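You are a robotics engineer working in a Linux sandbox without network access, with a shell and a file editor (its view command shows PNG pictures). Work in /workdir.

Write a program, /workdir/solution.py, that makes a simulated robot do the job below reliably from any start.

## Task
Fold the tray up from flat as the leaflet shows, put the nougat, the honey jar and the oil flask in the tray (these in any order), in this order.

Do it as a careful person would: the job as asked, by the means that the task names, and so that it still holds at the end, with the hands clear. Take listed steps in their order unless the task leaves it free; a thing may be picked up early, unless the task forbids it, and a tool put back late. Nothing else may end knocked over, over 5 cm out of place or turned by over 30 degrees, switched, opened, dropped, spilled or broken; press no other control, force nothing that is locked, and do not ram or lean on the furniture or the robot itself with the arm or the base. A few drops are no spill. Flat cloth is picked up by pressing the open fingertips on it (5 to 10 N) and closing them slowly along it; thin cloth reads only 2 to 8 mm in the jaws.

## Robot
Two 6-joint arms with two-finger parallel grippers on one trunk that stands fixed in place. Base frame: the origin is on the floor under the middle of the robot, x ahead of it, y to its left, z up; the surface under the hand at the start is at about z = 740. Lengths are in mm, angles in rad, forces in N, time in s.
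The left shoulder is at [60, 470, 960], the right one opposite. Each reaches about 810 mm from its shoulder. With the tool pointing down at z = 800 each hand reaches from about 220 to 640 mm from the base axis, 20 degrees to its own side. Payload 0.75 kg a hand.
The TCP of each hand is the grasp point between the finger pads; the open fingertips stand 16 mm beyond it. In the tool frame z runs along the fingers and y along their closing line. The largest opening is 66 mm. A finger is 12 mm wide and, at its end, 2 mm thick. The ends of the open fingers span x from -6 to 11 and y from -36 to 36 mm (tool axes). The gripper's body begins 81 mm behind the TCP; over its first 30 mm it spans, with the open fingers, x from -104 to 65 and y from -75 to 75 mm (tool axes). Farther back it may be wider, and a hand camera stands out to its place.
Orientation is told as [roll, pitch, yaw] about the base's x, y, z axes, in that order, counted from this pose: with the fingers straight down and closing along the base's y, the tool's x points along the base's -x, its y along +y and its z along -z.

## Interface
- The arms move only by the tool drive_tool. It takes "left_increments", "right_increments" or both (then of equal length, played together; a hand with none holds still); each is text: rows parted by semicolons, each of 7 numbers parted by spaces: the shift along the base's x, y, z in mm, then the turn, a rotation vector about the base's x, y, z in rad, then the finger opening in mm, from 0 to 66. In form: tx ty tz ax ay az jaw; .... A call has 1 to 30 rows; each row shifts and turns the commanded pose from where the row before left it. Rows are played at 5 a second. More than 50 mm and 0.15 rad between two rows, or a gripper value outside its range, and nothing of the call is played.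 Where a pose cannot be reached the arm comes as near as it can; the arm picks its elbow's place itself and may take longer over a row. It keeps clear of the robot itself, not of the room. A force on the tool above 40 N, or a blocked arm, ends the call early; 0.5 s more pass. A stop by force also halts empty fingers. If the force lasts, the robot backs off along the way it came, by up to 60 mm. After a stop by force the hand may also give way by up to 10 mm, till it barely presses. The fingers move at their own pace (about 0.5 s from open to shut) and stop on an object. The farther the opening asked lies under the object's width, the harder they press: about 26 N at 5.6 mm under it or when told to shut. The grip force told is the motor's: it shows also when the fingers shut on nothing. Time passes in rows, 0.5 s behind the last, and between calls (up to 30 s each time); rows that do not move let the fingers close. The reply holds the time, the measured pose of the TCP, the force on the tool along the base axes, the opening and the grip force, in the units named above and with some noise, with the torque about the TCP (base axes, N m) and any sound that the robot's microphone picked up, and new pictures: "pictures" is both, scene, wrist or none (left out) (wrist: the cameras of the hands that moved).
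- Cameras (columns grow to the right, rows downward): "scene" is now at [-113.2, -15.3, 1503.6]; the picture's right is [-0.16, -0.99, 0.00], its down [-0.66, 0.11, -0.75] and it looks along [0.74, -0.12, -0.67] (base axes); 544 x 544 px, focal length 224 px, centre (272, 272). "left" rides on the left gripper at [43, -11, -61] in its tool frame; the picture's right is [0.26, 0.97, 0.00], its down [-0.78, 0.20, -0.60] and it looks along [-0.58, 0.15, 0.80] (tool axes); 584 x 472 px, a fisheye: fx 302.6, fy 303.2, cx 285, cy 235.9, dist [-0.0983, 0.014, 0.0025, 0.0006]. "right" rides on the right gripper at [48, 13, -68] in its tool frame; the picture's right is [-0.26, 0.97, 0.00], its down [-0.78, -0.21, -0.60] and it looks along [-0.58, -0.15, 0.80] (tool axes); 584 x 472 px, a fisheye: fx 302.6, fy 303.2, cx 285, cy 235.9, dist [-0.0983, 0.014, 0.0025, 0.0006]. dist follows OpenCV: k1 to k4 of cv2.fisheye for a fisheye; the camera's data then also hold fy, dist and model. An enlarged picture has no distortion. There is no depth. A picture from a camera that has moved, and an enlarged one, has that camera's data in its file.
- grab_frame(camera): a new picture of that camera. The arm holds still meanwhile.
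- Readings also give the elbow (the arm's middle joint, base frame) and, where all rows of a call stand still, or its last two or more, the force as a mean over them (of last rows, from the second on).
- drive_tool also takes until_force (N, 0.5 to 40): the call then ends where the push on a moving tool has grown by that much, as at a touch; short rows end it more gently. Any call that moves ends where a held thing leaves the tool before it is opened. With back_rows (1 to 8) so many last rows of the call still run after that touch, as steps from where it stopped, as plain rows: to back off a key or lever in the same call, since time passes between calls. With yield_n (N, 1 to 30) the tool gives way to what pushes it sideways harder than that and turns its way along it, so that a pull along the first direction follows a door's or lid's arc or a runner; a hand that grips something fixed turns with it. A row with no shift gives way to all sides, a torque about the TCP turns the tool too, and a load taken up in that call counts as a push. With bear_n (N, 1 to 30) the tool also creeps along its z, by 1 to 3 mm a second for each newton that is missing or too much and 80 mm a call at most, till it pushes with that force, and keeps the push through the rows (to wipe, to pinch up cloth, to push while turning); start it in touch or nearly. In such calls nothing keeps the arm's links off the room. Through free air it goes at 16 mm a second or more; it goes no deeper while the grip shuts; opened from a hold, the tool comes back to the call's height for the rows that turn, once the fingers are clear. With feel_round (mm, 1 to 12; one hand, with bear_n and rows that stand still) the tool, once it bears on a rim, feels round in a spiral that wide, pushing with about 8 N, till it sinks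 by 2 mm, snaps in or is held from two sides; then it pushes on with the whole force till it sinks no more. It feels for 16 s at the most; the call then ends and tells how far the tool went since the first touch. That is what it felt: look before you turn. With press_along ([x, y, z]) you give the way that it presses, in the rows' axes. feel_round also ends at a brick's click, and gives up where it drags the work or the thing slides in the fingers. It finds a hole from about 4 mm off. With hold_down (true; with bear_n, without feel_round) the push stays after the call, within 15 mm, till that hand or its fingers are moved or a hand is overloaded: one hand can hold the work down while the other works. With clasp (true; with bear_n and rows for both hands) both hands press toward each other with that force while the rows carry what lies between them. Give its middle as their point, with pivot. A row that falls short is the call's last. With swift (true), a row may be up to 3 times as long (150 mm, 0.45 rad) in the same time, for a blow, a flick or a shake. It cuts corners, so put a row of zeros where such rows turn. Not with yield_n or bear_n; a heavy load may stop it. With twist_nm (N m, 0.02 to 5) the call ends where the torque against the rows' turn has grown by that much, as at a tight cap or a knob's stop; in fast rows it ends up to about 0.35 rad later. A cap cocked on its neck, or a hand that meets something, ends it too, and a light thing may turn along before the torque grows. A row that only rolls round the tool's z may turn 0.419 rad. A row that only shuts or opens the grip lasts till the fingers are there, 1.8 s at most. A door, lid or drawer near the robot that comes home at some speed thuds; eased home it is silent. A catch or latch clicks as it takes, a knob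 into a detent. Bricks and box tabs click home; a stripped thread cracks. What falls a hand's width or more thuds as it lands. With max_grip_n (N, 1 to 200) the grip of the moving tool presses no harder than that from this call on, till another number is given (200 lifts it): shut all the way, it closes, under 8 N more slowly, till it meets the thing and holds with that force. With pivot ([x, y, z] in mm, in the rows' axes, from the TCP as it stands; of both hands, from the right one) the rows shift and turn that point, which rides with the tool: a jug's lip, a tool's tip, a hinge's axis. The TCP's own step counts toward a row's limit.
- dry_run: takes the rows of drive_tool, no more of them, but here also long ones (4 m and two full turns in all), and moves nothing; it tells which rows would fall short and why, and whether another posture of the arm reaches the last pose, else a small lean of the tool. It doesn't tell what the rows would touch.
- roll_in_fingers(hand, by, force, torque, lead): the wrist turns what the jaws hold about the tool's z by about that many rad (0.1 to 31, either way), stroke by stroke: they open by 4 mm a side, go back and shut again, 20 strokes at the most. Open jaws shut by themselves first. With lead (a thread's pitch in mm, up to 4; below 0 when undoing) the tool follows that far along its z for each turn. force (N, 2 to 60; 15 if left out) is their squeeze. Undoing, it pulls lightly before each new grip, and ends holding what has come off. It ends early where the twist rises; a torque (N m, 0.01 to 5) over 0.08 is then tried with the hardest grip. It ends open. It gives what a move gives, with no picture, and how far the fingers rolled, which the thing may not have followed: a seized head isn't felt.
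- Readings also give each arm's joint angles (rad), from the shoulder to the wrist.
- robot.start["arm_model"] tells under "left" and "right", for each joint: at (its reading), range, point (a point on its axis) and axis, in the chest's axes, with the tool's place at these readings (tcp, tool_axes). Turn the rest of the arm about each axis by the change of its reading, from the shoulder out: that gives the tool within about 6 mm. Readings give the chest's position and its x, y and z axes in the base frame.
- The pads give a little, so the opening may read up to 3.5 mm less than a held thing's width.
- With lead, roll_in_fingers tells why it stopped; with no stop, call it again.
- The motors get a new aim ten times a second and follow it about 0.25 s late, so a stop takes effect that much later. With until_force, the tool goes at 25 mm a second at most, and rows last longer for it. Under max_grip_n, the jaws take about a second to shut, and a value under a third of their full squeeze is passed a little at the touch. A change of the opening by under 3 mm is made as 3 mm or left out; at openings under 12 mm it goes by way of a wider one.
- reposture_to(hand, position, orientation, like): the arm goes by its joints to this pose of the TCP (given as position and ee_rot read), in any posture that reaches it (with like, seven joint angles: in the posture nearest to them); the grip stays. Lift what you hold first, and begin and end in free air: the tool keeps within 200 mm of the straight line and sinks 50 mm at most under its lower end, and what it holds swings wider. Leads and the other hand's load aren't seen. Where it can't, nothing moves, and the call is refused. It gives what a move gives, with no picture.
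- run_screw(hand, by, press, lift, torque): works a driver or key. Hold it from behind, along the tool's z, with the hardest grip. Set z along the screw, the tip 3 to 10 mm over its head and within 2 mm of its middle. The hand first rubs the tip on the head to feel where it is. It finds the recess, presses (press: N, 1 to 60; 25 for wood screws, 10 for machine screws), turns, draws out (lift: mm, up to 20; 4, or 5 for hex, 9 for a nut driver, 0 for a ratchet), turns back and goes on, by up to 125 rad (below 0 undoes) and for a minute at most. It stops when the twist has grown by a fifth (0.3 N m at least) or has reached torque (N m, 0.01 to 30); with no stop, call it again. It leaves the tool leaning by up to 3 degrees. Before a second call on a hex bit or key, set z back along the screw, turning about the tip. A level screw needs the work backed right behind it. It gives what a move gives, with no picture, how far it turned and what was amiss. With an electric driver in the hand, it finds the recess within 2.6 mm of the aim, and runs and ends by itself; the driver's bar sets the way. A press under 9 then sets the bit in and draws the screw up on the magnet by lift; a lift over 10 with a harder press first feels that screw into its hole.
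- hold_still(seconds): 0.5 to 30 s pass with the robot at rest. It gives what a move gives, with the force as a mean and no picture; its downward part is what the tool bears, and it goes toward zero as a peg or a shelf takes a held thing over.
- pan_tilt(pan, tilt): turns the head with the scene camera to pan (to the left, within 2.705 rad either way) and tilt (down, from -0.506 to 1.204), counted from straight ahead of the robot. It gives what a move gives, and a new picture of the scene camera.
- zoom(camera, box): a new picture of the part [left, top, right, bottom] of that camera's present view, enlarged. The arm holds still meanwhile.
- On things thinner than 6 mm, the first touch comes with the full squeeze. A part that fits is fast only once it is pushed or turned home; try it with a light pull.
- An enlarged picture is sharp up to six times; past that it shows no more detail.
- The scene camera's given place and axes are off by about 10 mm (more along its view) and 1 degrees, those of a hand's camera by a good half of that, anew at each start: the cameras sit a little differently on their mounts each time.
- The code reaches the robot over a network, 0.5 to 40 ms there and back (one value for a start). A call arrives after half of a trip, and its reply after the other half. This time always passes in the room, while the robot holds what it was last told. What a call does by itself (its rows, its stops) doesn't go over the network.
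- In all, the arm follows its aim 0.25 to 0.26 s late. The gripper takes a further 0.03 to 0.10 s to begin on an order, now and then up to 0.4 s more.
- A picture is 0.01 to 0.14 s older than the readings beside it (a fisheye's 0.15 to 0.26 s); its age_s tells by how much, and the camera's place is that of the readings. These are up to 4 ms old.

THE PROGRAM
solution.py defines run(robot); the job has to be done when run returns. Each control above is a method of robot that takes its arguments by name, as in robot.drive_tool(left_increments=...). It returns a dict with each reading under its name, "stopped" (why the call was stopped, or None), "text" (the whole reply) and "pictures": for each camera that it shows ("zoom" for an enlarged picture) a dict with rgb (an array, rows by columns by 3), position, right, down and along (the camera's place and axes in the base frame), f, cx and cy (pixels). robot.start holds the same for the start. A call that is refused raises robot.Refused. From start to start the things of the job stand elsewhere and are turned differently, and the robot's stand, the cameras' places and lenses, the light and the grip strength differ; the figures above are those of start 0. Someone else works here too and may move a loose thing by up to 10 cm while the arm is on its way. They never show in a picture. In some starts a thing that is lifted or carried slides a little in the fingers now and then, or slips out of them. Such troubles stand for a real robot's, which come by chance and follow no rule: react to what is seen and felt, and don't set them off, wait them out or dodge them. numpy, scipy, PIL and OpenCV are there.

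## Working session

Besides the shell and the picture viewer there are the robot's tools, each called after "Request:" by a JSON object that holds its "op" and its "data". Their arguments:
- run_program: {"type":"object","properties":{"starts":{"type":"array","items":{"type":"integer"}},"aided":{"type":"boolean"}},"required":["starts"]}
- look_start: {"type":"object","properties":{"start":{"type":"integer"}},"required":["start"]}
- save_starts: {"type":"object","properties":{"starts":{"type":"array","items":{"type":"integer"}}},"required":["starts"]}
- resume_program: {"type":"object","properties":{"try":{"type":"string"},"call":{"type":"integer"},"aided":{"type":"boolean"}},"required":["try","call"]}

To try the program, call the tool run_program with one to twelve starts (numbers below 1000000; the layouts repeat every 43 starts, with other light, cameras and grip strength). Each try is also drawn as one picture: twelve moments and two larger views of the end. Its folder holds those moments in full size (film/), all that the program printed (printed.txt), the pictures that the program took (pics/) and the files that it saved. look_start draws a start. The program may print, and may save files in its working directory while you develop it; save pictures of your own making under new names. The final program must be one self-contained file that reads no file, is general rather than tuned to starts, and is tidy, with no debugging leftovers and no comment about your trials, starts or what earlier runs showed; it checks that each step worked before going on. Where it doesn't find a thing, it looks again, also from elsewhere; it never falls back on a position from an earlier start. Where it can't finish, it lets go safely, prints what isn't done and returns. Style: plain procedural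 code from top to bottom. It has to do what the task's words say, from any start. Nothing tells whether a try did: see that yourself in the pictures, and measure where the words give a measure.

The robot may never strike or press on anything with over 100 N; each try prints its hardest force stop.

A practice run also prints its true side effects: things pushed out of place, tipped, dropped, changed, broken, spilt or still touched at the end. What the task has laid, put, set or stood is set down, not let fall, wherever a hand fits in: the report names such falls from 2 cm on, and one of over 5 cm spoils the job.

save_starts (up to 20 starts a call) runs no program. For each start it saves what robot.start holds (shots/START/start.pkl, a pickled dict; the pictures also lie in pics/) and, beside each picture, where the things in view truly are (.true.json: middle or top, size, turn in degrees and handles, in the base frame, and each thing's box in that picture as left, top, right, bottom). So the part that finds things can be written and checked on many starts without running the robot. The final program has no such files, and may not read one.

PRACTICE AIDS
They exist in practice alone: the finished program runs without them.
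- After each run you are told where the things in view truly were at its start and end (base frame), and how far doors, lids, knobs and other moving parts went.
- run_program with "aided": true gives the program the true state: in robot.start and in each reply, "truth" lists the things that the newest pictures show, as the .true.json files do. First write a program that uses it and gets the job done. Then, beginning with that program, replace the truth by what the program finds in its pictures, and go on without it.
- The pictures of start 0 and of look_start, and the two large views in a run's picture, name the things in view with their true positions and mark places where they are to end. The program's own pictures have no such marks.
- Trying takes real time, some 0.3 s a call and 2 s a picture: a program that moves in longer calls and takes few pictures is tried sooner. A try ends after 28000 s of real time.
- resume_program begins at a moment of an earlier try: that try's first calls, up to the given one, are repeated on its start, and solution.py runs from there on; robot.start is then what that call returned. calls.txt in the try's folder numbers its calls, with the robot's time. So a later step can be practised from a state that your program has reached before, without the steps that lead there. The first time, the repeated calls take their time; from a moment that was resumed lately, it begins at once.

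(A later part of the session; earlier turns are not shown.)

```bash
cd /workdir; cat src/f_walls.py src/g_ends.py
```

```text
# ---------------------------------------------------------------- the blank and its long walls

CORNERS = {LEFT: CORNER, RIGHT: CORNER}
ACROSS = np.array([0.0, 1.0, 0.0])
FIRM = 25
TILT_NUDGES = (0, -0.6, 0.6, -1.2, 1.2, 0)


def stand_back(*hands):
    travel_both({hand: [goal([200 * SIDE[hand], 0, 200], leaning([SIDE[hand], 0], 15, -40 * SIDE[hand]))]
                 for hand in hands}, TIPS)


def slide_blank():
    """Draw the flat blank under two fingertips to where both arms reach all its sides."""
    across = 0 if abs(S.x[TRAY][0] - BENCH[0]) < 65 else 93 * np.sign(S.x[TRAY][0] - BENCH[0])
    square = spin([0, 0, BENCH[2] - S.x[TRAY][2]])
    for height in (70, 12):
        travel_both({hand: [goal([145 * side, across, height], square @ leaning([side, 0], 15, -50 * side), 0)]
                     for hand, side in SIDE.items()}, CORNERS)
    press(CORNERS, 14)
    for _ in range(4):
        start = S.x[TRAY].copy()
        shift, turn = np.r_[(BENCH - start)[:2], 0], BENCH[2] - start[2]
        if np.linalg.norm(shift) < 8 and abs(turn) < 0.035:
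            break
        shares, ways = np.linspace(0, 1, int(max(np.linalg.norm(shift), abs(turn) * 170) / 8) + 3), {}
        for hand in HANDS:
            settle(hand)
            arm = aimed(hand, CORNER, TABLE)[0] - [*start[:2], 0]
            track = [[*start[:2], 0] + shift * share + spin([0, 0, turn * share]) @ arm for share in shares]
            ways[hand] = [goal(b, force=4.5 * unit(b - a) + [0, 0, -9]) for a, b in zip(track, track[1:])]
            ways[hand].append(goal(force=[0, 0, -9]))
        before = [where(hand, CORNER, TABLE)[0][:2] for hand in HANDS]
        drive(ways, CORNERS, 20, TABLE)
        after = [where(hand, CORNER, TABLE)[0][:2] for hand in HANDS]
        turn = np.arctan2(*(after[0] - after[1])[::-1]) - np.arctan2(*(before[0] - before[1])[::-1])
        middle = np.mean(after, 0) + spin([0, 0, turn])[:2, :2] @ (start[:2] - np.mean(before, 0))
        assume(TRAY, [*middle, start[2] + turn], [6, 6, 0.04])
        for hand in HANDS:
            look(hand)
    for hand in HANDS:
        rise(hand, 70)
    tray_may_have_moved()


def astride(hand, out, tilt=0, lean=22):
    """Tool axes that close along an outward direction of the tray, with their top tilted that way."""
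    square = leaning([SIDE[hand], 0], lean, -90 * SIDE[hand]) if out[1] else leaning([1, 0], 0)
    return spin(np.cross([0, 0, 1], out) * np.radians(tilt)) @ square


def hold_down(hand, u, v, axes, newtons=FIRM):
    travel(hand, [goal([u, v, max(75, aimed(hand)[0][2])], axes, 0), goal([u, v, 14])], CORNER)
    press({hand: CORNER}, newtons)


def grip_force(hand):
    return S.reply[hand + "_gripper_force"]


def inner_tip(hand, out):
    return fingertip(astride(hand, out), -out, width(hand))


def nip(hand, out, edge, tilt):
    """Bear on the card with the inner fingertip and, with that one at rest, close the outer one on the card's edge."""
    inner = inner_tip(hand, out)
    press({hand: inner}, FIRM)
    settle(hand)
    at = aimed(hand, inner)[0]
    gap = edge - out @ at - 1
    work(hand, [goal(at - out * (width(hand) - gap) / 2, jaw=gap - 1, rows=3), goal()], inner, max_grip_n=13)
    bear({hand: inner})
    work(hand, [goal(axes=astride(hand, out, 1), jaw=gap - 4.5, rows=3)], inner_tip(hand, out))
    bear({hand: inner_tip(hand, out)})
    work(hand, [goal(jaw=gap - 8, rows=3), goal(axes=astride(hand, out, tilt), rows=3)], inner_tip(hand, out))
    bear({hand: inner_tip(hand, out)})
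    return grip_force(hand) > 3


def rock(tilts, out, by):
    """Tilt the nipping hands inward about their inner fingertips, which bends the card up; tells if it stayed nipped."""
    for tilt in range(4, by + 1, 4):
        for hand in tilts:
            settle(hand)
            feel(hand)
        drive({hand: [goal(axes=astride(hand, out, first - tilt), jaw=46, force=[0, 0, -FIRM] - 2 * out, rows=2)]
               for hand, first in tilts.items()}, {hand: inner_tip(hand, out) for hand in tilts}, 6)
    wait(4)
    return min(grip_force(hand) for hand in tilts) > 3


def ease_off(*hands):
    """Stop pressing before the jaws open, or they would drag the card along."""
    for hand in hands:
        settle(hand)
    drive({hand: [goal(force=[0, 0, -2], rows=2)] for hand in hands}, TIPS, 6)
    for hand in hands:
        if felt(hand)[2] > 12:
            travel(hand, [goal(aimed(hand)[0] + [0, 0, (felt(hand)[2] - 5) / 3], rows=2)])
    drive({hand: [goal(jaw=width(hand) + 4, force=NO_FORCE, rows=2)] for hand in hands}, TIPS, 6)


def let_go(*hands):
    ease_off(*hands)
    travel_both({hand: [goal(aimed(hand)[0] + [0, 0, 3], jaw=width(hand) + 25, rows=3)] for hand in hands}, TIPS)
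    for hand in hands:
        rise(hand, 100)
    tray_may_have_moved(4)


def lean_on(hand, newtons):
    """Bear down on what the jaws hold."""
    settle(hand)
    S.order[hand].force, S.order[hand].trim = np.array([0.0, 0, -newtons]), np.array([0.0, 0, newtons])
    bear({hand: TIP})


def loosen_wall(side, nudge):
    """Bend a long wall up from flat, far enough for it to stay clear of the table.

    Each hand stands astride the wall, nips it between its edge and the base, and rocks it up. A nip on the flat edge
    lasts for a few degrees only, so the hands take turns until both have a finger well below the edge.
    """
    out, edge = np.array([0.0, side, 0]), HALF_WIDTH + WALL_HEIGHT
    axes = {LEFT: astride(LEFT, out, 3 + nudge), RIGHT: astride(RIGHT, out, 2 + nudge)}
    inner = {hand: fingertip(axes[hand], -out) for hand in HANDS}
    at = {hand: np.array([75 * SIDE[hand], 57 * side, 0]) for hand in HANDS}
    travel_both({hand: [goal(at[hand] + [0, 0, 90], axes[hand], OPEN), goal(at[hand] + [0, 0, 35])]
                 for hand in HANDS}, inner)
    for hand in HANDS:
        look(hand)
    for hand in HANDS:
        arrive(hand, at[hand] + [0, 0, 9], axes[hand], inner[hand], 2)
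    held = nip(LEFT, out, edge, -4) and nip(RIGHT, out, edge, 1)
    if held:
        ease_off(LEFT)
        work(RIGHT, [goal(axes=astride(RIGHT, out, -3), rows=2)], inner_tip(RIGHT, out))
        travel(LEFT, [goal(at[LEFT] + [0, 0, 8], jaw=OPEN, rows=2), goal(axes=astride(LEFT, out, 1.5 + nudge))], inner[LEFT])
        held = nip(LEFT, out, edge, 1) and rock({LEFT: 1, RIGHT: -3}, out, 24)
    let_go(LEFT, RIGHT)
    assume([crease(WALL[side])], 17, 5)
    state('loose %s' % held)
    return held


def behind_edge(angle, radius, depth=10):
    """Where a fingertip holds a flap at this angle, with depth of it below the edge: outward and up from the crease."""
    turn, slope = np.radians(angle), np.radians(max(angle, 85))
    edge = radius * np.array([np.cos(turn), np.sin(turn)]) + 1.5 * np.array([np.sin(turn), 1 - np.cos(turn)])
    return edge - depth * np.array([np.cos(slope), np.sin(slope)])


def raise_wall(side, top):
    """Hook a loosened long wall with the right hand's outer finger and bend it far past upright, so that it stays."""
    out = np.array([0.0, side, 0])
    axes = astride(RIGHT, out, lean=28)
    outer = fingertip(axes, out, 52)

    def on_arc(angle, newtons, clear=0):
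        reach, up = behind_edge(angle, WALL_HEIGHT, 10 if clear == 0 else 13)
        slope = np.radians(max(angle, 70))
        return goal(np.array([-30, side * (HALF_WIDTH + reach + clear), max(up, 5)]),
                    force=newtons * np.array([0, -side * np.sin(slope), np.cos(slope)]))

    travel(RIGHT, [goal([-75, 126 * side, 75], axes, 52)], outer)
    look(RIGHT)
    hold_down(LEFT, 20, -20 * side, astride(LEFT, out, lean=30))
    look(RIGHT)
    first = S.x[crease(WALL[side])]
    start = on_arc(first, 0, 8).at
    travel(RIGHT, [goal([*start[:2], 75]), goal(start + [0, 0, 8])], outer)
    arrive(RIGHT, start, axes, outer, 2)
    work(RIGHT, [on_arc(first, 3), on_arc(first + 3, 5)], outer)
    for angle in [a for a in (35, 50, 70, 90, 110, 122, 128, 134, 138, *range(140, 156, 2)) if first + 8 < a <= top] + [top]:
        drive({RIGHT: [on_arc(angle, 6)], LEFT: [goal(force=[0, 4 * side, -FIRM])]}, {RIGHT: outer, LEFT: CORNER}, 6)
        if np.linalg.norm(felt(RIGHT)) > 30 or S.stopped:
            break
        insist(RIGHT)
        feel(LEFT)
    wait(6); state('top',RIGHT,outer)
    drive({RIGHT: [on_arc(back, 0) for back in np.linspace(angle, 65, 9)], LEFT: [goal(force=[0, 0, -FIRM])]},
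          {RIGHT: outer, LEFT: CORNER}, 12)
    rise(RIGHT, 90)
    rise(LEFT, 90)
    state('back',RIGHT,outer)


def view_end(hand):
    travel(hand, [goal([205 * SIDE[hand], 0, 125], astride(hand, ACROSS, lean=15), OPEN)])
    tray_may_have_moved()
    for index in WALL.values():
        S.cov[crease(index), crease(index)] += 4 ** 2
    return photograph(hand)


def fold_wall(side, top):
    angle = 0
    for nudge in TILT_NUDGES:
        if angle > 9 or loosen_wall(side, nudge):
            raise_wall(side, top)
        angle = recognise(view_end(RIGHT), WALL[side], [80, 0, 14, 28, 42, 56], 6)[0]
        print('wall', round(angle))
        if angle > 66:
            return
    raise Trouble("a long wall does not stand up")


# ---------------------------------------------------------------- the ears and the ends

LEAD = np.array([-2.65, 0.0, 16.0])


def hold_base(hand, u, lean):
    """Hold the tray by its base, from above its walls."""
    axes = leaning([SIDE[hand], 0], lean)
    travel(hand, [goal([u, 0, 100], axes, 0)], CORNER)
    hold_down(hand, u, 0, axes)


def crack_ear(hand, side):
    """Draw an ear in with the outer fingertip, low down, where the pull does not tip the wall over."""
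    end, axes = SIDE[hand], astride(hand, side * ACROSS, 12, 25)

    def stop(u, outer, gap, height=22):
        return goal(np.array([u * end, side * (outer - gap / 2), height + (gap - 40) / 10]), axes, gap - 1)

    travel(hand, [stop(160, 112, 60, 90), stop(155, 102, 60, 45)], LEAD)
    arrive(hand, stop(152, 92, 60).at, axes, LEAD, 3)
    work(hand, [stop(152, 62, 52), stop(149, 44, 44), stop(138, 29, 36), stop(122, 25, 30), stop(112, 25, 30)], LEAD)
    wait(2); state(f'cracked',hand,LEAD)
    travel(hand, [stop(140, 25, 30), stop(180, 25, 30, 30)], LEAD, 10)


def iron_ear(hand, side):
    """Sweep an ear round with the inner finger, while the outer one backs the wall, till it springs back to square."""
    end, axes = SIDE[hand], astride(hand, side * ACROSS, lean=25)

    def stop(u, inner, gap, newtons=0):
        return goal(np.array([u * end, side * (inner + gap / 2), 32]), axes, gap - 1, np.array([-newtons * end, 0, 0]))

    travel(hand, [stop(180, 44, 52)], LEAD, 12)
    work(hand, [stop(150, 40, 52), stop(135, 35, 52, 2)], LEAD, max_grip_n=20)
    for u, inner, gap in ((122, 34, 52), (110, 34, 48), (98, 36, 44), (86, 38, 36), (79, 41, 27), (79, 41, 27)):
        work(hand, [stop(u, inner, gap, 2)], LEAD)
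        insist(hand)
    wait(5); state(f'ironed g{grip_force(hand)}',hand,LEAD)
    travel(hand, [stop(87, 39, 29), stop(98, 38, 31), stop(125, 38, 34)], LEAD, 8)
    rise(hand, 100)


def fold_ears(hand):
    """Fold both ears at this hand's end of the tray, while the other hand holds the base."""
    stand_back(hand)
    hold_base(OTHER[hand], -10 * SIDE[hand], 25)
    learn_from(view_end(hand))
    for side in (-1, 1):
        index = EAR[SIDE[hand], side]
        for _ in range(3):
            if S.x[crease(index)] < 35:
                crack_ear(hand, side)
            iron_ear(hand, side)
            assume([crease(index)], 86, 5)
            picture = view_end(hand)
            learn_from(picture)
            if recognise(picture, index, [86, 0, 15, 30, 45, 62], 5)[0] > 76:
                break
        else:
            raise Trouble("an ear does not fold in")
        state('ear')
    rise(OTHER[hand], 100)


def on_flap(end, outer, curl, radius=38):
    """A point behind an end's inner wall, with the outer wall at one angle and the two creases above it curled."""
    angles = np.zeros(12)
    angles[END[end]:END[end] + 3] = outer, curl / 2, curl / 2
    return folded(panel_frames(angles), [END[end] + 2], np.array([[(178.1 + radius) * end, 0, 0]]))[0]


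def loosen_flap(hand, tilt):
    """Nip an end's flat flap by its edge and bend the inner wall up a little, so that a fingertip gets under it."""
    end = SIDE[hand]
    out = np.array([end, 0.0, 0])
    axes = astride(hand, out, tilt)
    inner = fingertip(axes, -out)
    travel(hand, [goal([166.5 * end, 5, 100], axes, OPEN), goal([166.5 * end, 5, 40])], inner)
    look(hand)
    arrive(hand, [166.5 * end, 5, 9], axes, inner, 2)
    held = nip(hand, out, 229, -4) and rock({hand: -4}, out, 20)
    let_go(hand)
    assume(crease(END[end]) + np.arange(3), [0.5, 1, 6], [1, 2, 3])
    state('loose')
    return held


def lift_flap(hand):
    """Work a slanting fingertip under an end's loosened flap and curl it up, so that it stays standing."""
    end, axes = SIDE[hand], leaning([SIDE[hand], 0], 45)
    tip = TIP + [0, np.sign(axes[0, 1]) * end * 18, 0]
    travel(hand, [goal([240 * end, 0, 110], axes, 35), goal([240 * end, 0, 35])], tip)
    look(hand)
    arrive(hand, [237 * end, 0, 6], axes, tip, 2)
    work(hand, [goal([232 * end, 0, 2.5], rows=2), goal([216 * end, 0, 2.5], force=[-2 * end, 0, 0], rows=4)], tip)
    work(hand, [goal([213 * end, 0, 12], force=[-3 * end, 0, 1], rows=3), goal([209 * end, 0, 25], rows=3)], tip)
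    work(hand, [goal(on_flap(end, outer, 22, 36), force=NO_FORCE) for outer in np.linspace(13, 88, 16)], tip)
    wait(4)
    travel(hand, [goal(on_flap(end, 88 * s, 22 * s, 36 + 30 * (1 - s))) for s in np.linspace(1, 0.35, 8)], tip, 12)
    travel(hand, [goal([240 * end, 0, 130])], tip)


def hold_wall(hand):
    """Pinch the far wall upright and hold the tray down by it; its end then backs the end wall."""
    other = OTHER[hand]
    axes, at = astride(hand, -ACROSS, -2, 25), np.array([40 * SIDE[hand], -HALF_WIDTH, 28])
    travel(hand, [goal(at + [25 * SIDE[hand], 0, 70], axes, OPEN)])
    hold_base(other, 45 * SIDE[other], 20)
    look(hand)
    arrive(hand, at, axes, TIP, 2)
    work(hand, [goal(jaw=30, rows=3), goal(jaw=0, rows=3), goal(rows=4)], max_grip_n=25)
    assume([crease(WALL[-1])], 90, 2)
    lean_on(hand, 22)
    rise(other, 100)
    state('held',hand)


def roll_end(hand):
    """Push the standing flap over with the inner finger, back it with the outer one, and pinch the two walls home."""
    end = SIDE[hand]
    out = np.array([end, 0.0, 0])
    axes = astride(hand, out, 20)
    way = np.sign(axes[:, 1] @ out)
    inner = TIP - way * np.array([0, 28.5, 0])
    if S.x[crease(END[end] + 1)] + S.x[crease(END[end] + 2)] < 50:
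        travel(hand, [goal([225 * end, 0, 130], axes, 54), goal([205 * end, 0, 75])], inner)
        for outer, curl in ((70, 15), (90, 22), (91, 45), (91, 68)):
            arrive(hand, on_flap(end, outer, curl, 22), axes, inner, 2)
    else:
        travel(hand, [goal([140 * end, 0, 130], astride(hand, out, 45), 54), goal([135 * end, 0, 76])], inner)
        travel(hand, [goal([96 * end, 0, 74])], inner, 8)
    arrive(hand, on_flap(end, 91, 90, 20), axes, inner, 2)
    state(f'roll 90',hand,inner,(110*end,0,50),40)
    for curl, radius, lean in ((105, 22, 16), (120, 26, 12), (135, 31, 7), (150, 37, 2), (158, 41, -2)):
        at, axes = on_flap(end, 90, curl, radius), astride(hand, out, lean)
        gap = (120.5 + 3 * (curl < 110) - end * at[0]) / np.cos(np.radians(lean))
        work(hand, [goal(at + way * axes[:, 1] * gap / 2, axes, gap - 1, rows=3), goal()], max_grip_n=200)
        state(f'roll {curl}',hand,TIP,(110*end,0,50),40)
    work(hand, [goal(jaw=0, rows=5)])
    for tilt in (5, 14, 4, 12, 2, 14, 0, 16, 4):
        outer = TIP + way * np.array([0, width(hand) / 2 + 0.5, 0])
        work(hand, [goal([120.5 * end, 0, 18], astride(hand, out, tilt), rows=4), goal()], outer)
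        state(f'tilt {tilt} g{grip_force(hand):.0f}',hand,outer,(110*end,0,50),40)
        if width(hand) < 10.5:
            break


def catch_tabs(hand):
    """Rock the pinch inward, which draws the inner wall down till its tabs catch; gives the pinch's joint angles."""
    end, clicks = SIDE[hand], S.clicks
    out = np.array([end, 0.0, 0])
    for stroke in range(3):
        if stroke:
            ease_off(hand)
            settle(hand, free=True)
            arrive(hand, np.r_[where(hand)[0][:2], 14], astride(hand, out, 5), TIP, 2)
            work(hand, [goal(jaw=0, rows=8)])
        lean_on(hand, FIRM)
        for tilt in (0, -4, -8):
            feel(hand)
            work(hand, [goal(axes=astride(hand, out, tilt), rows=3), goal()])
        state(f'rocked g{grip_force(hand):.0f}',hand,TIP,(110*end,0,50),40)
        if S.clicks > clicks:
            break
    pinch = read_joints(hand)
    let_go(hand)
    return pinch


def seat_tabs(hand, pinch):
    """Press the wall top down, above where it was pinched, which drives the tabs into their slots."""
    at, axes = np.r_[pose_at(hand, pinch)[0][:2] - [SIDE[hand], 0], 65], astride(hand, ACROSS, lean=5)
    travel(hand, [goal(at + [0, 0, 35], axes, 60)])
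    arrive(hand, at, axes, TIP, 1.2)
    press({hand: TIP}, 28, 57)
    wait(1)
    state('seated',hand,TIP,(110*SIDE[hand],0,50),40)
    rise(hand, 100)


FLAT, STANDING, CURLED, CLOSED = (0.5, 1, 6), (48, 2, 9), (52, 43, 62), (89.5, 83, 96)


def end_shape(hand, *shapes):
    """Which of these shapes an end is seen to have; the first is the likely one."""
    travel(hand, [goal([175 * SIDE[hand], 60, 150], leaning([SIDE[hand], 0], 8), OPEN)])
    known = S.x.copy(), S.cov.copy()
    seen = recognise(photograph(hand), END[SIDE[hand]], shapes, 5)
    shape = min(shapes, key=lambda shape: np.linalg.norm(seen - shape))
    if shape == CLOSED:
        S.x, S.cov = known
        assume(crease(END[SIDE[hand]]) + np.arange(3), CLOSED, 0.5)
    state(f'shape {seen.round()} :')
    return shape


def close_end(hand):
    """Raise an end wall, roll it over the ears and lock its tabs, while the other hand holds the tray."""
    stand_back(hand)
    hold_wall(OTHER[hand])
    shape = FLAT
    for nudge in TILT_NUDGES * 2:
        if shape == FLAT:
            if loosen_flap(hand, 2.7 + nudge):
                lift_flap(hand)
                shape = end_shape(hand, STANDING, FLAT)
            continue
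        clicks = S.clicks
        roll_end(hand)
        pinch = catch_tabs(hand)
        shape = end_shape(hand, CLOSED, FLAT, STANDING, CURLED)
        for _ in range(3):
            if shape == CLOSED:
                seat_tabs(hand, pinch)
                shape = end_shape(hand, CLOSED, FLAT, STANDING, CURLED)
            if S.clicks >= clicks + 2:
                break
        if shape == CLOSED:
            break
    let_go(OTHER[hand])
    if shape != CLOSED:
        raise Trouble("an end wall does not close")
    assume([crease(EAR[SIDE[hand], side]) for side in WALL], 89.5, 0.5)
    assume([crease(index) for index in WALL.values()], 89, 1)
```

```bash
cd /workdir; cat src/b_estimate.py src/d_survey.py
```

```text
# ---------------------------------------------------------------- the card

CARD = 3.0
HALF_LENGTH, HALF_WIDTH, WALL_HEIGHT, EAR_ROOT = 118.2, 66.5, 53.2, 114.9
WALL = {1: 0, -1: 1}
EAR = {(1, 1): 2, (1, -1): 3, (-1, 1): 4, (-1, -1): 5}
END = {1: 6, -1: 9}
BASE = 12


def blank_panels():
    """For each panel its outline in the flat, its parent, a point on its crease and the crease's axis."""
    panels = []
    for side in WALL:
        outline = [(-EAR_ROOT, 66.5), (EAR_ROOT, 66.5), (EAR_ROOT, 119.7), (-EAR_ROOT, 119.7)]
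        panels.append((np.array(outline) * [1, side], BASE, (0, HALF_WIDTH * side, 1.5), (side, 0, 0)))
    for end, side in EAR:
        outline = [(EAR_ROOT, 69.3), (173, 69.3), (176.5, 73), (176.5, 101), (152, 114.5), (EAR_ROOT, 117.5)]
        panels.append((np.array(outline) * [end, side], WALL[side], (EAR_ROOT * end, 0, 1.5), (0, -end, 0)))
    for end, first in END.items():
        strips = ((HALF_LENGTH, 171.4, 68, 68), (171.4, 178.1, 64, 64), (178.1, 229, 63.8, 61))
        for (near, far, a, b), parent in zip(strips, (BASE, first, first + 1)):
            outline = [(near, -a), (far, -b), (far, b), (near, a)]
            panels.append((np.array(outline) * [end, 1], parent, (near * end, 0, 1.5), (0, -end, 0)))
    corners = np.array([(-1, -1), (1, -1), (1, 1), (-1, 1)]) * [HALF_LENGTH, HALF_WIDTH]
    return panels + [(corners, BASE, (0, 0, 0), (0, 0, 0))]


def rim_points(panels):
    """Points along all panels' edges: their panel, their place in the flat and their outward normal."""
    owners, points, normals = [], [], []
    for index, (outline, *_) in enumerate(panels):
        for a, b in zip(outline, np.roll(outline, -1, 0)):
            normal = unit([a[1] - b[1], b[0] - a[0], 0])
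            normal *= np.sign(normal[:2] @ (a - outline.mean(0)))
            count = max(1, int(np.linalg.norm(b - a) / 5))
            for p in a + np.outer(np.arange(count) + 0.5, b - a) / count:
                if not (abs(p[0]) > 228.9 and 20 < abs(p[1]) < 50):
                    owners.append(index)
                    points.append([*p, 0])
                    normals.append(normal)
    return np.array(owners), np.array(points), np.array(normals)


PANELS = blank_panels()
RIM = rim_points(PANELS)


def panel_frames(angles):
    turns, shifts = np.tile(np.eye(3), (13, 1, 1)), np.zeros((13, 3))
    for index, (_, parent, crease, axis) in enumerate(PANELS[:BASE]):
        fold = spin(np.radians(angles[index]) * np.array(axis))
        turns[index] = turns[parent] @ fold
        shifts[index] = shifts[parent] + turns[parent] @ (crease - fold @ crease)
    return turns, shifts


def folded(frames, owners, points):
    return np.einsum("nij,nj->ni", frames[0][owners], points) + frames[1][owners]


def card_mask(picture, place, axes, angles, scale=2):
    """Where a camera at this pose in the tray's frame would see the card's faces."""
    mask = np.zeros(np.array(picture["rgb"].shape[:2]) * scale, np.uint8)
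    share = np.linspace(0, 1, 10, endpoint=False)[None, :, None]
    for (outline, *_), turn, shift in zip(PANELS, *panel_frames(angles)):
        flat = (outline[:, None] * (1 - share) + np.roll(outline, -1, 0)[:, None] * share).reshape(-1, 2)
        face = CARD * ((place - shift) @ turn[:, 2] > CARD / 2)
        pixels = project(picture, np.c_[flat, np.full(len(flat), face)] @ turn.T + shift, place, axes)
        cv2.fillPoly(mask, [np.round(((np.clip(pixels, -3000, 3000) + 0.5) * scale - 0.5) * 8).astype(np.int32)],
                     1, shift=3)
    return mask


def silhouette(picture, place, axes, angles):
    """The rim points that should show against the table: panel, place in the flat, pixel, outward normal."""
    frames = panel_frames(angles)
    owners, points, normals = RIM
    faces = ((place - frames[1]) * frames[0][:, :, 2]).sum(1) > CARD / 2
    points = points + np.outer(faces[owners], [0, 0, CARD])
    pixels, along, beyond = (project(picture, folded(frames, owners, points + step), place, axes)
                             for step in (0, np.cross(normals, [0, 0, 1.0]), normals))
    outward = unit((along - pixels)[:, ::-1] * [-1, 1])
    outward *= np.sign(((beyond - pixels) * outward).sum(1))[:, None]
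    probes = pixels[:, None] + outward[:, None] * np.array([-4, -2, 2, 5, 9])[:, None]
    covered = sample(card_mask(picture, place, axes, angles), probes * 2 + 0.5)
    keep = (covered == [1, 1, 0, 0, 0]).all(1) & (pixels > 4).all(1)
    keep &= (pixels < np.array(picture["rgb"].shape[1::-1]) - 4).all(1)
    return owners[keep], points[keep], pixels[keep], outward[keep]


def card_edges(image, pixels, outward, reach):
    """How far along each normal pale card gives way to brown wood, and whether it does."""
    steps = np.arange(-reach - 4, reach + 4.1, 0.5)
    colours = sample(image, pixels[:, None] + outward[:, None] * steps[:, None])
    inside, outside = colours[:, :-16], colours[:, 16:]
    fall = colours[:, 6:-10, 2] - colours[:, 10:-6, 2]
    fits = (outside[..., 0] > 1.45 * outside[..., 2]) & (outside[..., 0] > 25)
    fits &= (inside[..., 2] > 0.6 * inside[..., 0]) & (inside[..., 2] > 1.6 * outside[..., 2])
    rows, best = np.arange(len(pixels)), (fall * fits).argmax(1)
    found = ((fall * fits)[rows, best] > 12) & (best > 0) & (best < fall.shape[1] - 1)
    before, peak, after = (fall[rows, np.clip(best + k, 0, fall.shape[1] - 1)] for k in (-1, 0, 1))
    fine = np.clip((before - after) / np.minimum(before - 2 * peak + after, -1e-3) / 2, -1, 1)
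    return steps[8:-8][best] + fine / 2, found


def fit_card(picture, place, axes, angles, spread, change, widest):
    """Refine 18 corrections to the camera's pose in the tray's frame and to the creases' angles on the card's outline.

    Gives the corrections, their covariance and the panels of the edge points that agree.
    """
    image = cv2.GaussianBlur(picture["rgb"].astype(np.float32), (0, 0), 0.8)
    nudges = np.diag([0.1] * 3 + [1e-3] * 3 + [0.1] * 12)
    prior, reach = np.linalg.inv(spread), None

    def across(c):
        seen = project(picture, folded(panel_frames(angles + c[6:]), owners, points),
                       place + c[:3], spin(c[3:6]) @ axes)
        return ((seen - pixels) * outward).sum(1)

    for _ in range(12):
        owners, points, pixels, outward = silhouette(picture, place + change[:3], spin(change[3:6]) @ axes,
                                                     angles + change[6:])
        if len(owners) < 10:
            break
        slopes = np.stack([across(change + nudge) / nudge.sum() for nudge in nudges], 1)
        doubt = 3 * np.sqrt(((slopes @ spread) * slopes).sum(1)) + 3
        last = reach == 3
        reach = max(3, int(min(doubt.max(), widest) if reach is None else reach * 0.65))
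        offsets, found = card_edges(image, pixels, outward, reach)
        found &= abs(offsets) < doubt + 3
        width, start = max(0.7, reach / 4), change
        for _ in range(4):
            misses = slopes @ (change - start) - offsets
            weights = found / (1 + (misses / width) ** 2) / (2 * width) ** 2
            posterior = np.linalg.inv(prior + slopes.T @ (slopes * weights[:, None]))
            change = change - posterior @ (slopes.T @ (weights * misses) + prior @ change)
        if last:
            return change, posterior, owners[found & (abs(misses) < 1.5)]
    return np.zeros(18), spread, np.zeros(0, int)


# ---------------------------------------------------------------- the running estimate

OFFSETS = {LEFT: slice(0, 6), RIGHT: slice(12, 18)}
MOUNT = {LEFT: slice(6, 12), RIGHT: slice(18, 24), "scene": slice(24, 30)}
TRAY, ANGLES = slice(30, 33), slice(33, 45)


def start_estimate():
    arm = [0.02, 0.015, 0.015, 0.05, 0.04, 0.05] + [8.0] * 3 + [0.01] * 3
    S.x = np.zeros(45)
    S.cov = np.diag(np.square(arm + arm + [10.0] * 3 + [0.02] * 3 + [20, 20, 0.1] + [0.1] * 12))
    S.mount = {}
    for hand in HANDS:
        (place, axes), (tcp, tool) = stated_camera(S.reply["pictures"][hand]), read_pose(hand)
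        S.mount[hand] = (tool.T @ (place - tcp), tool.T @ axes)


def assume(indices, values, doubt):
    """Forget what is known of these entries of the estimate and take these values for them."""
    indices = np.arange(len(S.x))[indices]
    S.x[indices] = values
    S.cov[indices], S.cov[:, indices] = 0, 0
    S.cov[indices, indices] = np.square(doubt)


def crease(index):
    return ANGLES.start + index


def tray_may_have_moved(shift=3.0, turn=0.02):
    S.cov[TRAY, TRAY] += np.diag([shift, shift, turn]) ** 2


def tray_frame(tray=None):
    along, left, yaw = S.x[TRAY] if tray is None else tray
    return np.array([along, left, TABLE_Z]), spin([0, 0, yaw])


def in_tray(places, tray=None):
    """Places on the table as u and v."""
    origin, turn = tray_frame(tray)
    return (np.asarray(places)[..., :2] - origin[:2]) @ turn[:2, :2]


def camera_pose(picture, x=None):
    x = S.x if x is None else x
    name = picture["camera"]
    mount = x[MOUNT[name]]
    if name == "scene":
        place, axes = stated_camera(picture)
        return place + mount[:3], spin(mount[3:]) @ axes
    tcp, tool, _ = forward(name, picture["joints"] + x[OFFSETS[name]])
    lens = TIP + spin(mount[3:]) @ (S.mount[name][0] + mount[:3] - TIP)
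    return tcp + tool @ lens, tool @ spin(mount[3:]) @ S.mount[name][1]


def camera_over_tray(picture, x=None, tray=None):
    (place, axes), (origin, turn) = camera_pose(picture, x), tray_frame(tray)
    return turn.T @ (place - origin), turn.T @ axes


def learn_from(picture, seen_at=None):
    """Update the estimate from the card's outline, perhaps found elsewhere; gives the panels of the edge points that agree."""
    place, axes = camera_over_tray(picture)

    def moved(x, tray):
        p, a = camera_over_tray(picture, x, tray)
        return np.r_[p - place, spin_of(a @ axes.T), x[ANGLES] - S.x[ANGLES]]

    slopes = np.stack([moved(x, x[TRAY]) for x in S.x + np.eye(len(S.x)) * 1e-4], 1) / 1e-4
    spread = slopes @ S.cov @ slopes.T + np.diag(np.square([0.5] * 3 + [0.003] * 3 + [0.1] * 12))
    change, posterior, agreeing = fit_card(picture, place, axes, S.x[ANGLES], spread, moved(S.x, seen_at),
                                           48 if seen_at is None else 16)
    DEBUG('learn', picture['camera'], len(agreeing), change.round(1)[:3], np.degrees(change[3:6]).round(1), change[6:].round(0))
    if len(agreeing) >= 20:
        gain = S.cov @ slopes.T @ np.linalg.inv(spread)
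        S.x, S.cov = S.x + gain @ change, S.cov - gain @ (spread - posterior) @ gain.T
    return agreeing


def card_or_wood(rgb):
    """For each pixel 1 where it shows pale card, -1 where it shows wood, and 0 elsewhere."""
    red, _, blue = cv2.GaussianBlur(rgb.astype(np.float32), (0, 0), 1).transpose(2, 0, 1)
    pale = blue > 0.62 * red
    pale &= red > 0.42 * np.percentile(red, 98)
    return pale * 1.0 - ((red > 1.7 * blue) & (red > 25))


def recognise(picture, first, shapes, doubt):
    """Take that one of several shapes of the creases from the first on which covers card best and leaves wood bare."""
    signs, (place, axes), angles, scores = card_or_wood(picture["rgb"]), camera_over_tray(picture), S.x[ANGLES].copy(), []
    shapes = np.array(shapes, float).reshape(len(shapes), -1)
    indices = first + np.arange(shapes.shape[1])
    for shape in shapes:
        angles[indices] = shape
        scores.append((signs * card_mask(picture, place, axes, angles, 1)).sum())
    scores[0] += 250
    DEBUG('recognise', first, np.round(np.array(scores) - scores[0]))
    assume(crease(indices), shapes[np.argmax(scores)], doubt)
    learn_from(picture)
    return S.x[crease(indices)]


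def fingertip_outline():
    """Points on the open fingertips' outline in the tool's frame, their tangents and a point inside each finger."""
    rows = []
    for side in (1, -1):
        inner = np.array([-2.65, side * 33.5, 16])
        for start, tangent, lengths in ((inner, [-0.31, side * 0.08, -1], np.arange(2, 26, 2.0)),
                                        (inner, [1.0, 0, 0], np.arange(1.5, 9, 0.8)),
                                        (inner + [10.3, side * 1.8, 0], [0.2, side * 0.46, -1], np.arange(2, 26, 2.0))):
            rows += [(start + length * np.array(tangent), tangent, [2.5, side * 36, 4]) for length in lengths]
    return np.array(rows).transpose(1, 0, 2)


def learn_mount(picture):
    """Find a hand camera's place on its gripper from the dark open fingertips against the card."""
    hand = picture["camera"]
    place, axes = S.mount[hand]
    points, tangents, inside = fingertip_outline()
    image = cv2.GaussianBlur(np.log(picture["rgb"][..., 0].astype(np.float32) + 10), (0, 0), 0.7)
    pixels = project(picture, points, place, axes)
    outward = unit((project(picture, points + tangents / 2, place, axes) - pixels)[:, ::-1] * [-1, 1])
    outward *= np.sign(((pixels - project(picture, inside, place, axes)) * outward).sum(1))[:, None]
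    grid = np.stack(np.meshgrid(*[np.arange(-21, 21.1, 1.4)] * 3), -1).reshape(-1, 3)
    tried = project(picture, points[None, ::2] - grid[:, None], place, axes)
    contrast = sample(image, tried + 2.5 * outward[::2]) - sample(image, tried - 2.5 * outward[::2])
    shift = grid[np.clip(contrast, -0.3, 0.5).sum(1).argmax()]
    for reach in (5, 3, 2):
        pixels, steps = project(picture, points, place + shift, axes), np.arange(-reach - 1, reach + 1.1, 0.25)
        light = np.exp(sample(image, pixels[:, None] + outward[:, None] * steps[:, None]))
        rise = light[:, 8:] - light[:, :-8]
        offsets = steps[4:-4][rise.argmax(1)]
        found = (rise.max(1) > 10) & (abs(offsets) < reach)
        slopes = np.stack([((project(picture, points, place + shift + nudge, axes) - pixels) * outward).sum(1) / 0.1
                           for nudge in np.eye(3) * 0.1], 1)
        change = np.zeros(3)
        for _ in range(4):
            weights = found / (1 + (slopes @ change - offsets) ** 2)
            change = np.linalg.solve(slopes.T @ (slopes * weights[:, None]) + np.eye(3), slopes.T @ (weights * offsets))
        shift = shift + change
    if (found & (abs(slopes @ change - offsets) < 1)).sum() < 30:
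        return False
    assume(np.arange(3) + MOUNT[hand].start, shift + MOUNT_BIAS, 0.6)
    return True


MOUNT_BIAS = np.array([-0.3, 0.0, 0.6])



# ---------------------------------------------------------------- surveying the table

CELL = 4.0
MAP_CORNER = np.array([100.0, -760.0])
MAP = np.dstack(np.mgrid[0:190, 0:381]) * CELL + MAP_CORNER
DECK_SHADOW = 245
BENCH = np.array([388.0, 0.0, np.pi / 2])
HIGH_LOOKS = ((150, 40, 160, 20, 90), (200, 0, 170, 0, 45), (150, 0, 160, 25, 0))
LOW_LOOKS = ((220, -60, 120, 0, 90), (200, 0, 90, 30, 0), (110, 0, 100, 25, 0), (90, 60, 110, 22, 90),
             (90, -60, 110, 22, 90))


def map_of(picture, image, height=0, cells=MAP):
    """What a picture's image shows at a height over each cell of the table."""
    points = np.dstack([cells, np.full(cells.shape[:2], TABLE_Z + height)])
    return sample(np.asarray(image, np.float32), project(picture, points, *camera_pose(picture)))


def on_map(image, points):
    return sample(image, ((np.atleast_2d(points)[:, :2] - MAP_CORNER) / CELL)[None, :, ::-1])[0]


def stand_by(*hands):
    """Take these hands up, out of the head camera's view of the table."""
    travel_both({hand: [goal(np.r_[aimed(hand, frame=TABLE)[0][:2], max(200, aimed(hand, frame=TABLE)[0][2])]),
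                        goal([330, 240 * SIDE[hand], 400], DOWN, OPEN)] for hand in hands}, TIPS, 35, TABLE)


def enlarged(xs, ys):
    """A head camera's picture of this part of the table."""
    corners = [(x, y, TABLE_Z + z) for x in xs for y in ys for z in (0, 130)]
    pixels = np.clip(project(S.head, corners, *stated_camera(S.head)), 0, S.head["rgb"].shape[1::-1])
    reply = S.robot.zoom(camera="scene", box=[int(value) for value in (*pixels.min(0), *pixels.max(0))])
    return dict(reply["pictures"]["zoom"], camera="scene")


def tray_shadow(picture, place, shape):
    """The cells that the tray would hide from a camera, on a map of this shape with the tray's place in its middle."""
    (origin, turn), lens = tray_frame(place), camera_pose(picture)[0]
    mask = np.zeros(shape, np.uint8)
    for (outline, *_), fold, shift in zip(PANELS, *panel_frames(S.x[ANGLES])):
        rays = (np.c_[outline, np.full(len(outline), CARD)] @ fold.T + shift) @ turn.T + origin - lens
        cells = (lens + rays * (TABLE_Z - lens[2]) / rays[:, 2:] - origin)[:, :2] / CELL + np.array(shape) // 2
        cv2.fillPoly(mask, [np.round(cells[:, ::-1] * 8).astype(np.int32)], 1, shift=3)
    return mask


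def search_tray(picture, near, reach, yaws):
    """Find the tray, in its present shape, as pale card with wood all round; tells how well it fits, from -1 to 1."""
    signs = map_of(picture, card_or_wood(picture["rgb"])) * (MAP[..., 0] > DECK_SHADOW)
    allowed, fits = np.linalg.norm(MAP - near, axis=2) < reach, []
    for yaw in yaws:
        inside = tray_shadow(picture, [*near, yaw], (141, 141))
        ring = cv2.dilate(inside, np.ones((11, 11))) - inside
        kernel = (inside / inside.sum() - ring / ring.sum()) / 2
        score = np.where(allowed, cv2.filter2D(signs, -1, kernel, borderType=cv2.BORDER_CONSTANT), -1)
        fits.append((score.max(), *MAP.reshape(-1, 2)[score.argmax()], yaw))
    DEBUG('search', picture['camera'], np.round(max(fits), 2))
    return max(fits)[0], np.array(max(fits)[1:])


def find_blank():
    for xs, ys in (((200, 720), (-400, 400)), ((150, 800), (-700, 700))):
        picture = enlarged(xs, ys)
        fit, place = search_tray(picture, BENCH[:2], 350, np.radians(np.arange(0, 180, 3)))
        if fit > 0.35:
            assume(TRAY, place, [40, 40, 0.08])
            if len(learn_from(picture, place)) >= 20:
                return
        listen(S.robot.pan_tilt(pan=0, tilt=0.95))
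        S.head = S.reply["pictures"]["scene"]
    raise Trouble("the flat tray is not to be seen")


def follow_tray():
    """See with the head camera whether the tray still lies where it was left."""
    x, y, yaw = S.x[TRAY]
    picture = enlarged((x - 150, x + 150), (y - 330, y + 330))
    fit, place = search_tray(picture, S.x[TRAY][:2], 130, yaw + np.radians(np.arange(-30, 31, 2)))
    if fit > 0.35 and (abs(place - S.x[TRAY]) > [10, 10, 0.07]).any():
        assume(TRAY, place, [10, 10, 0.05])
        learn_from(picture, place)


def look_for_tray(picture):
    """Learn from a picture in which the tray may lie some way from where it is expected."""
    fit, place = search_tray(picture, S.x[TRAY][:2], 70, S.x[TRAY][2] + np.radians(np.arange(-10, 11, 2)))
    return learn_from(picture, place)


def learn_mounts():
    for hand, side in SIDE.items():
        for along in (120, 90, 60):
            travel(hand, [within_reach(hand, [along * side, 0, 160], leaning([side, 0], 15, -60 * side))])
            picture = photograph(hand)
            if learn_mount(picture):
                break
        else:
            raise Trouble("a hand camera does not show its fingertips against the card")
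        look_for_tray(picture)
        stand_by(hand)


def calibrate(poses):
    """Look at the flat blank from several postures, which shows each arm's joint offsets."""
    for u, v, z, lean, yaw in poses:
        travel_both({hand: [within_reach(hand, [u * side, v, z], leaning([side, 0], lean, -yaw * side))]
                     for hand, side in SIDE.items()}, TIPS)
        for hand in HANDS:
            look(hand)
```

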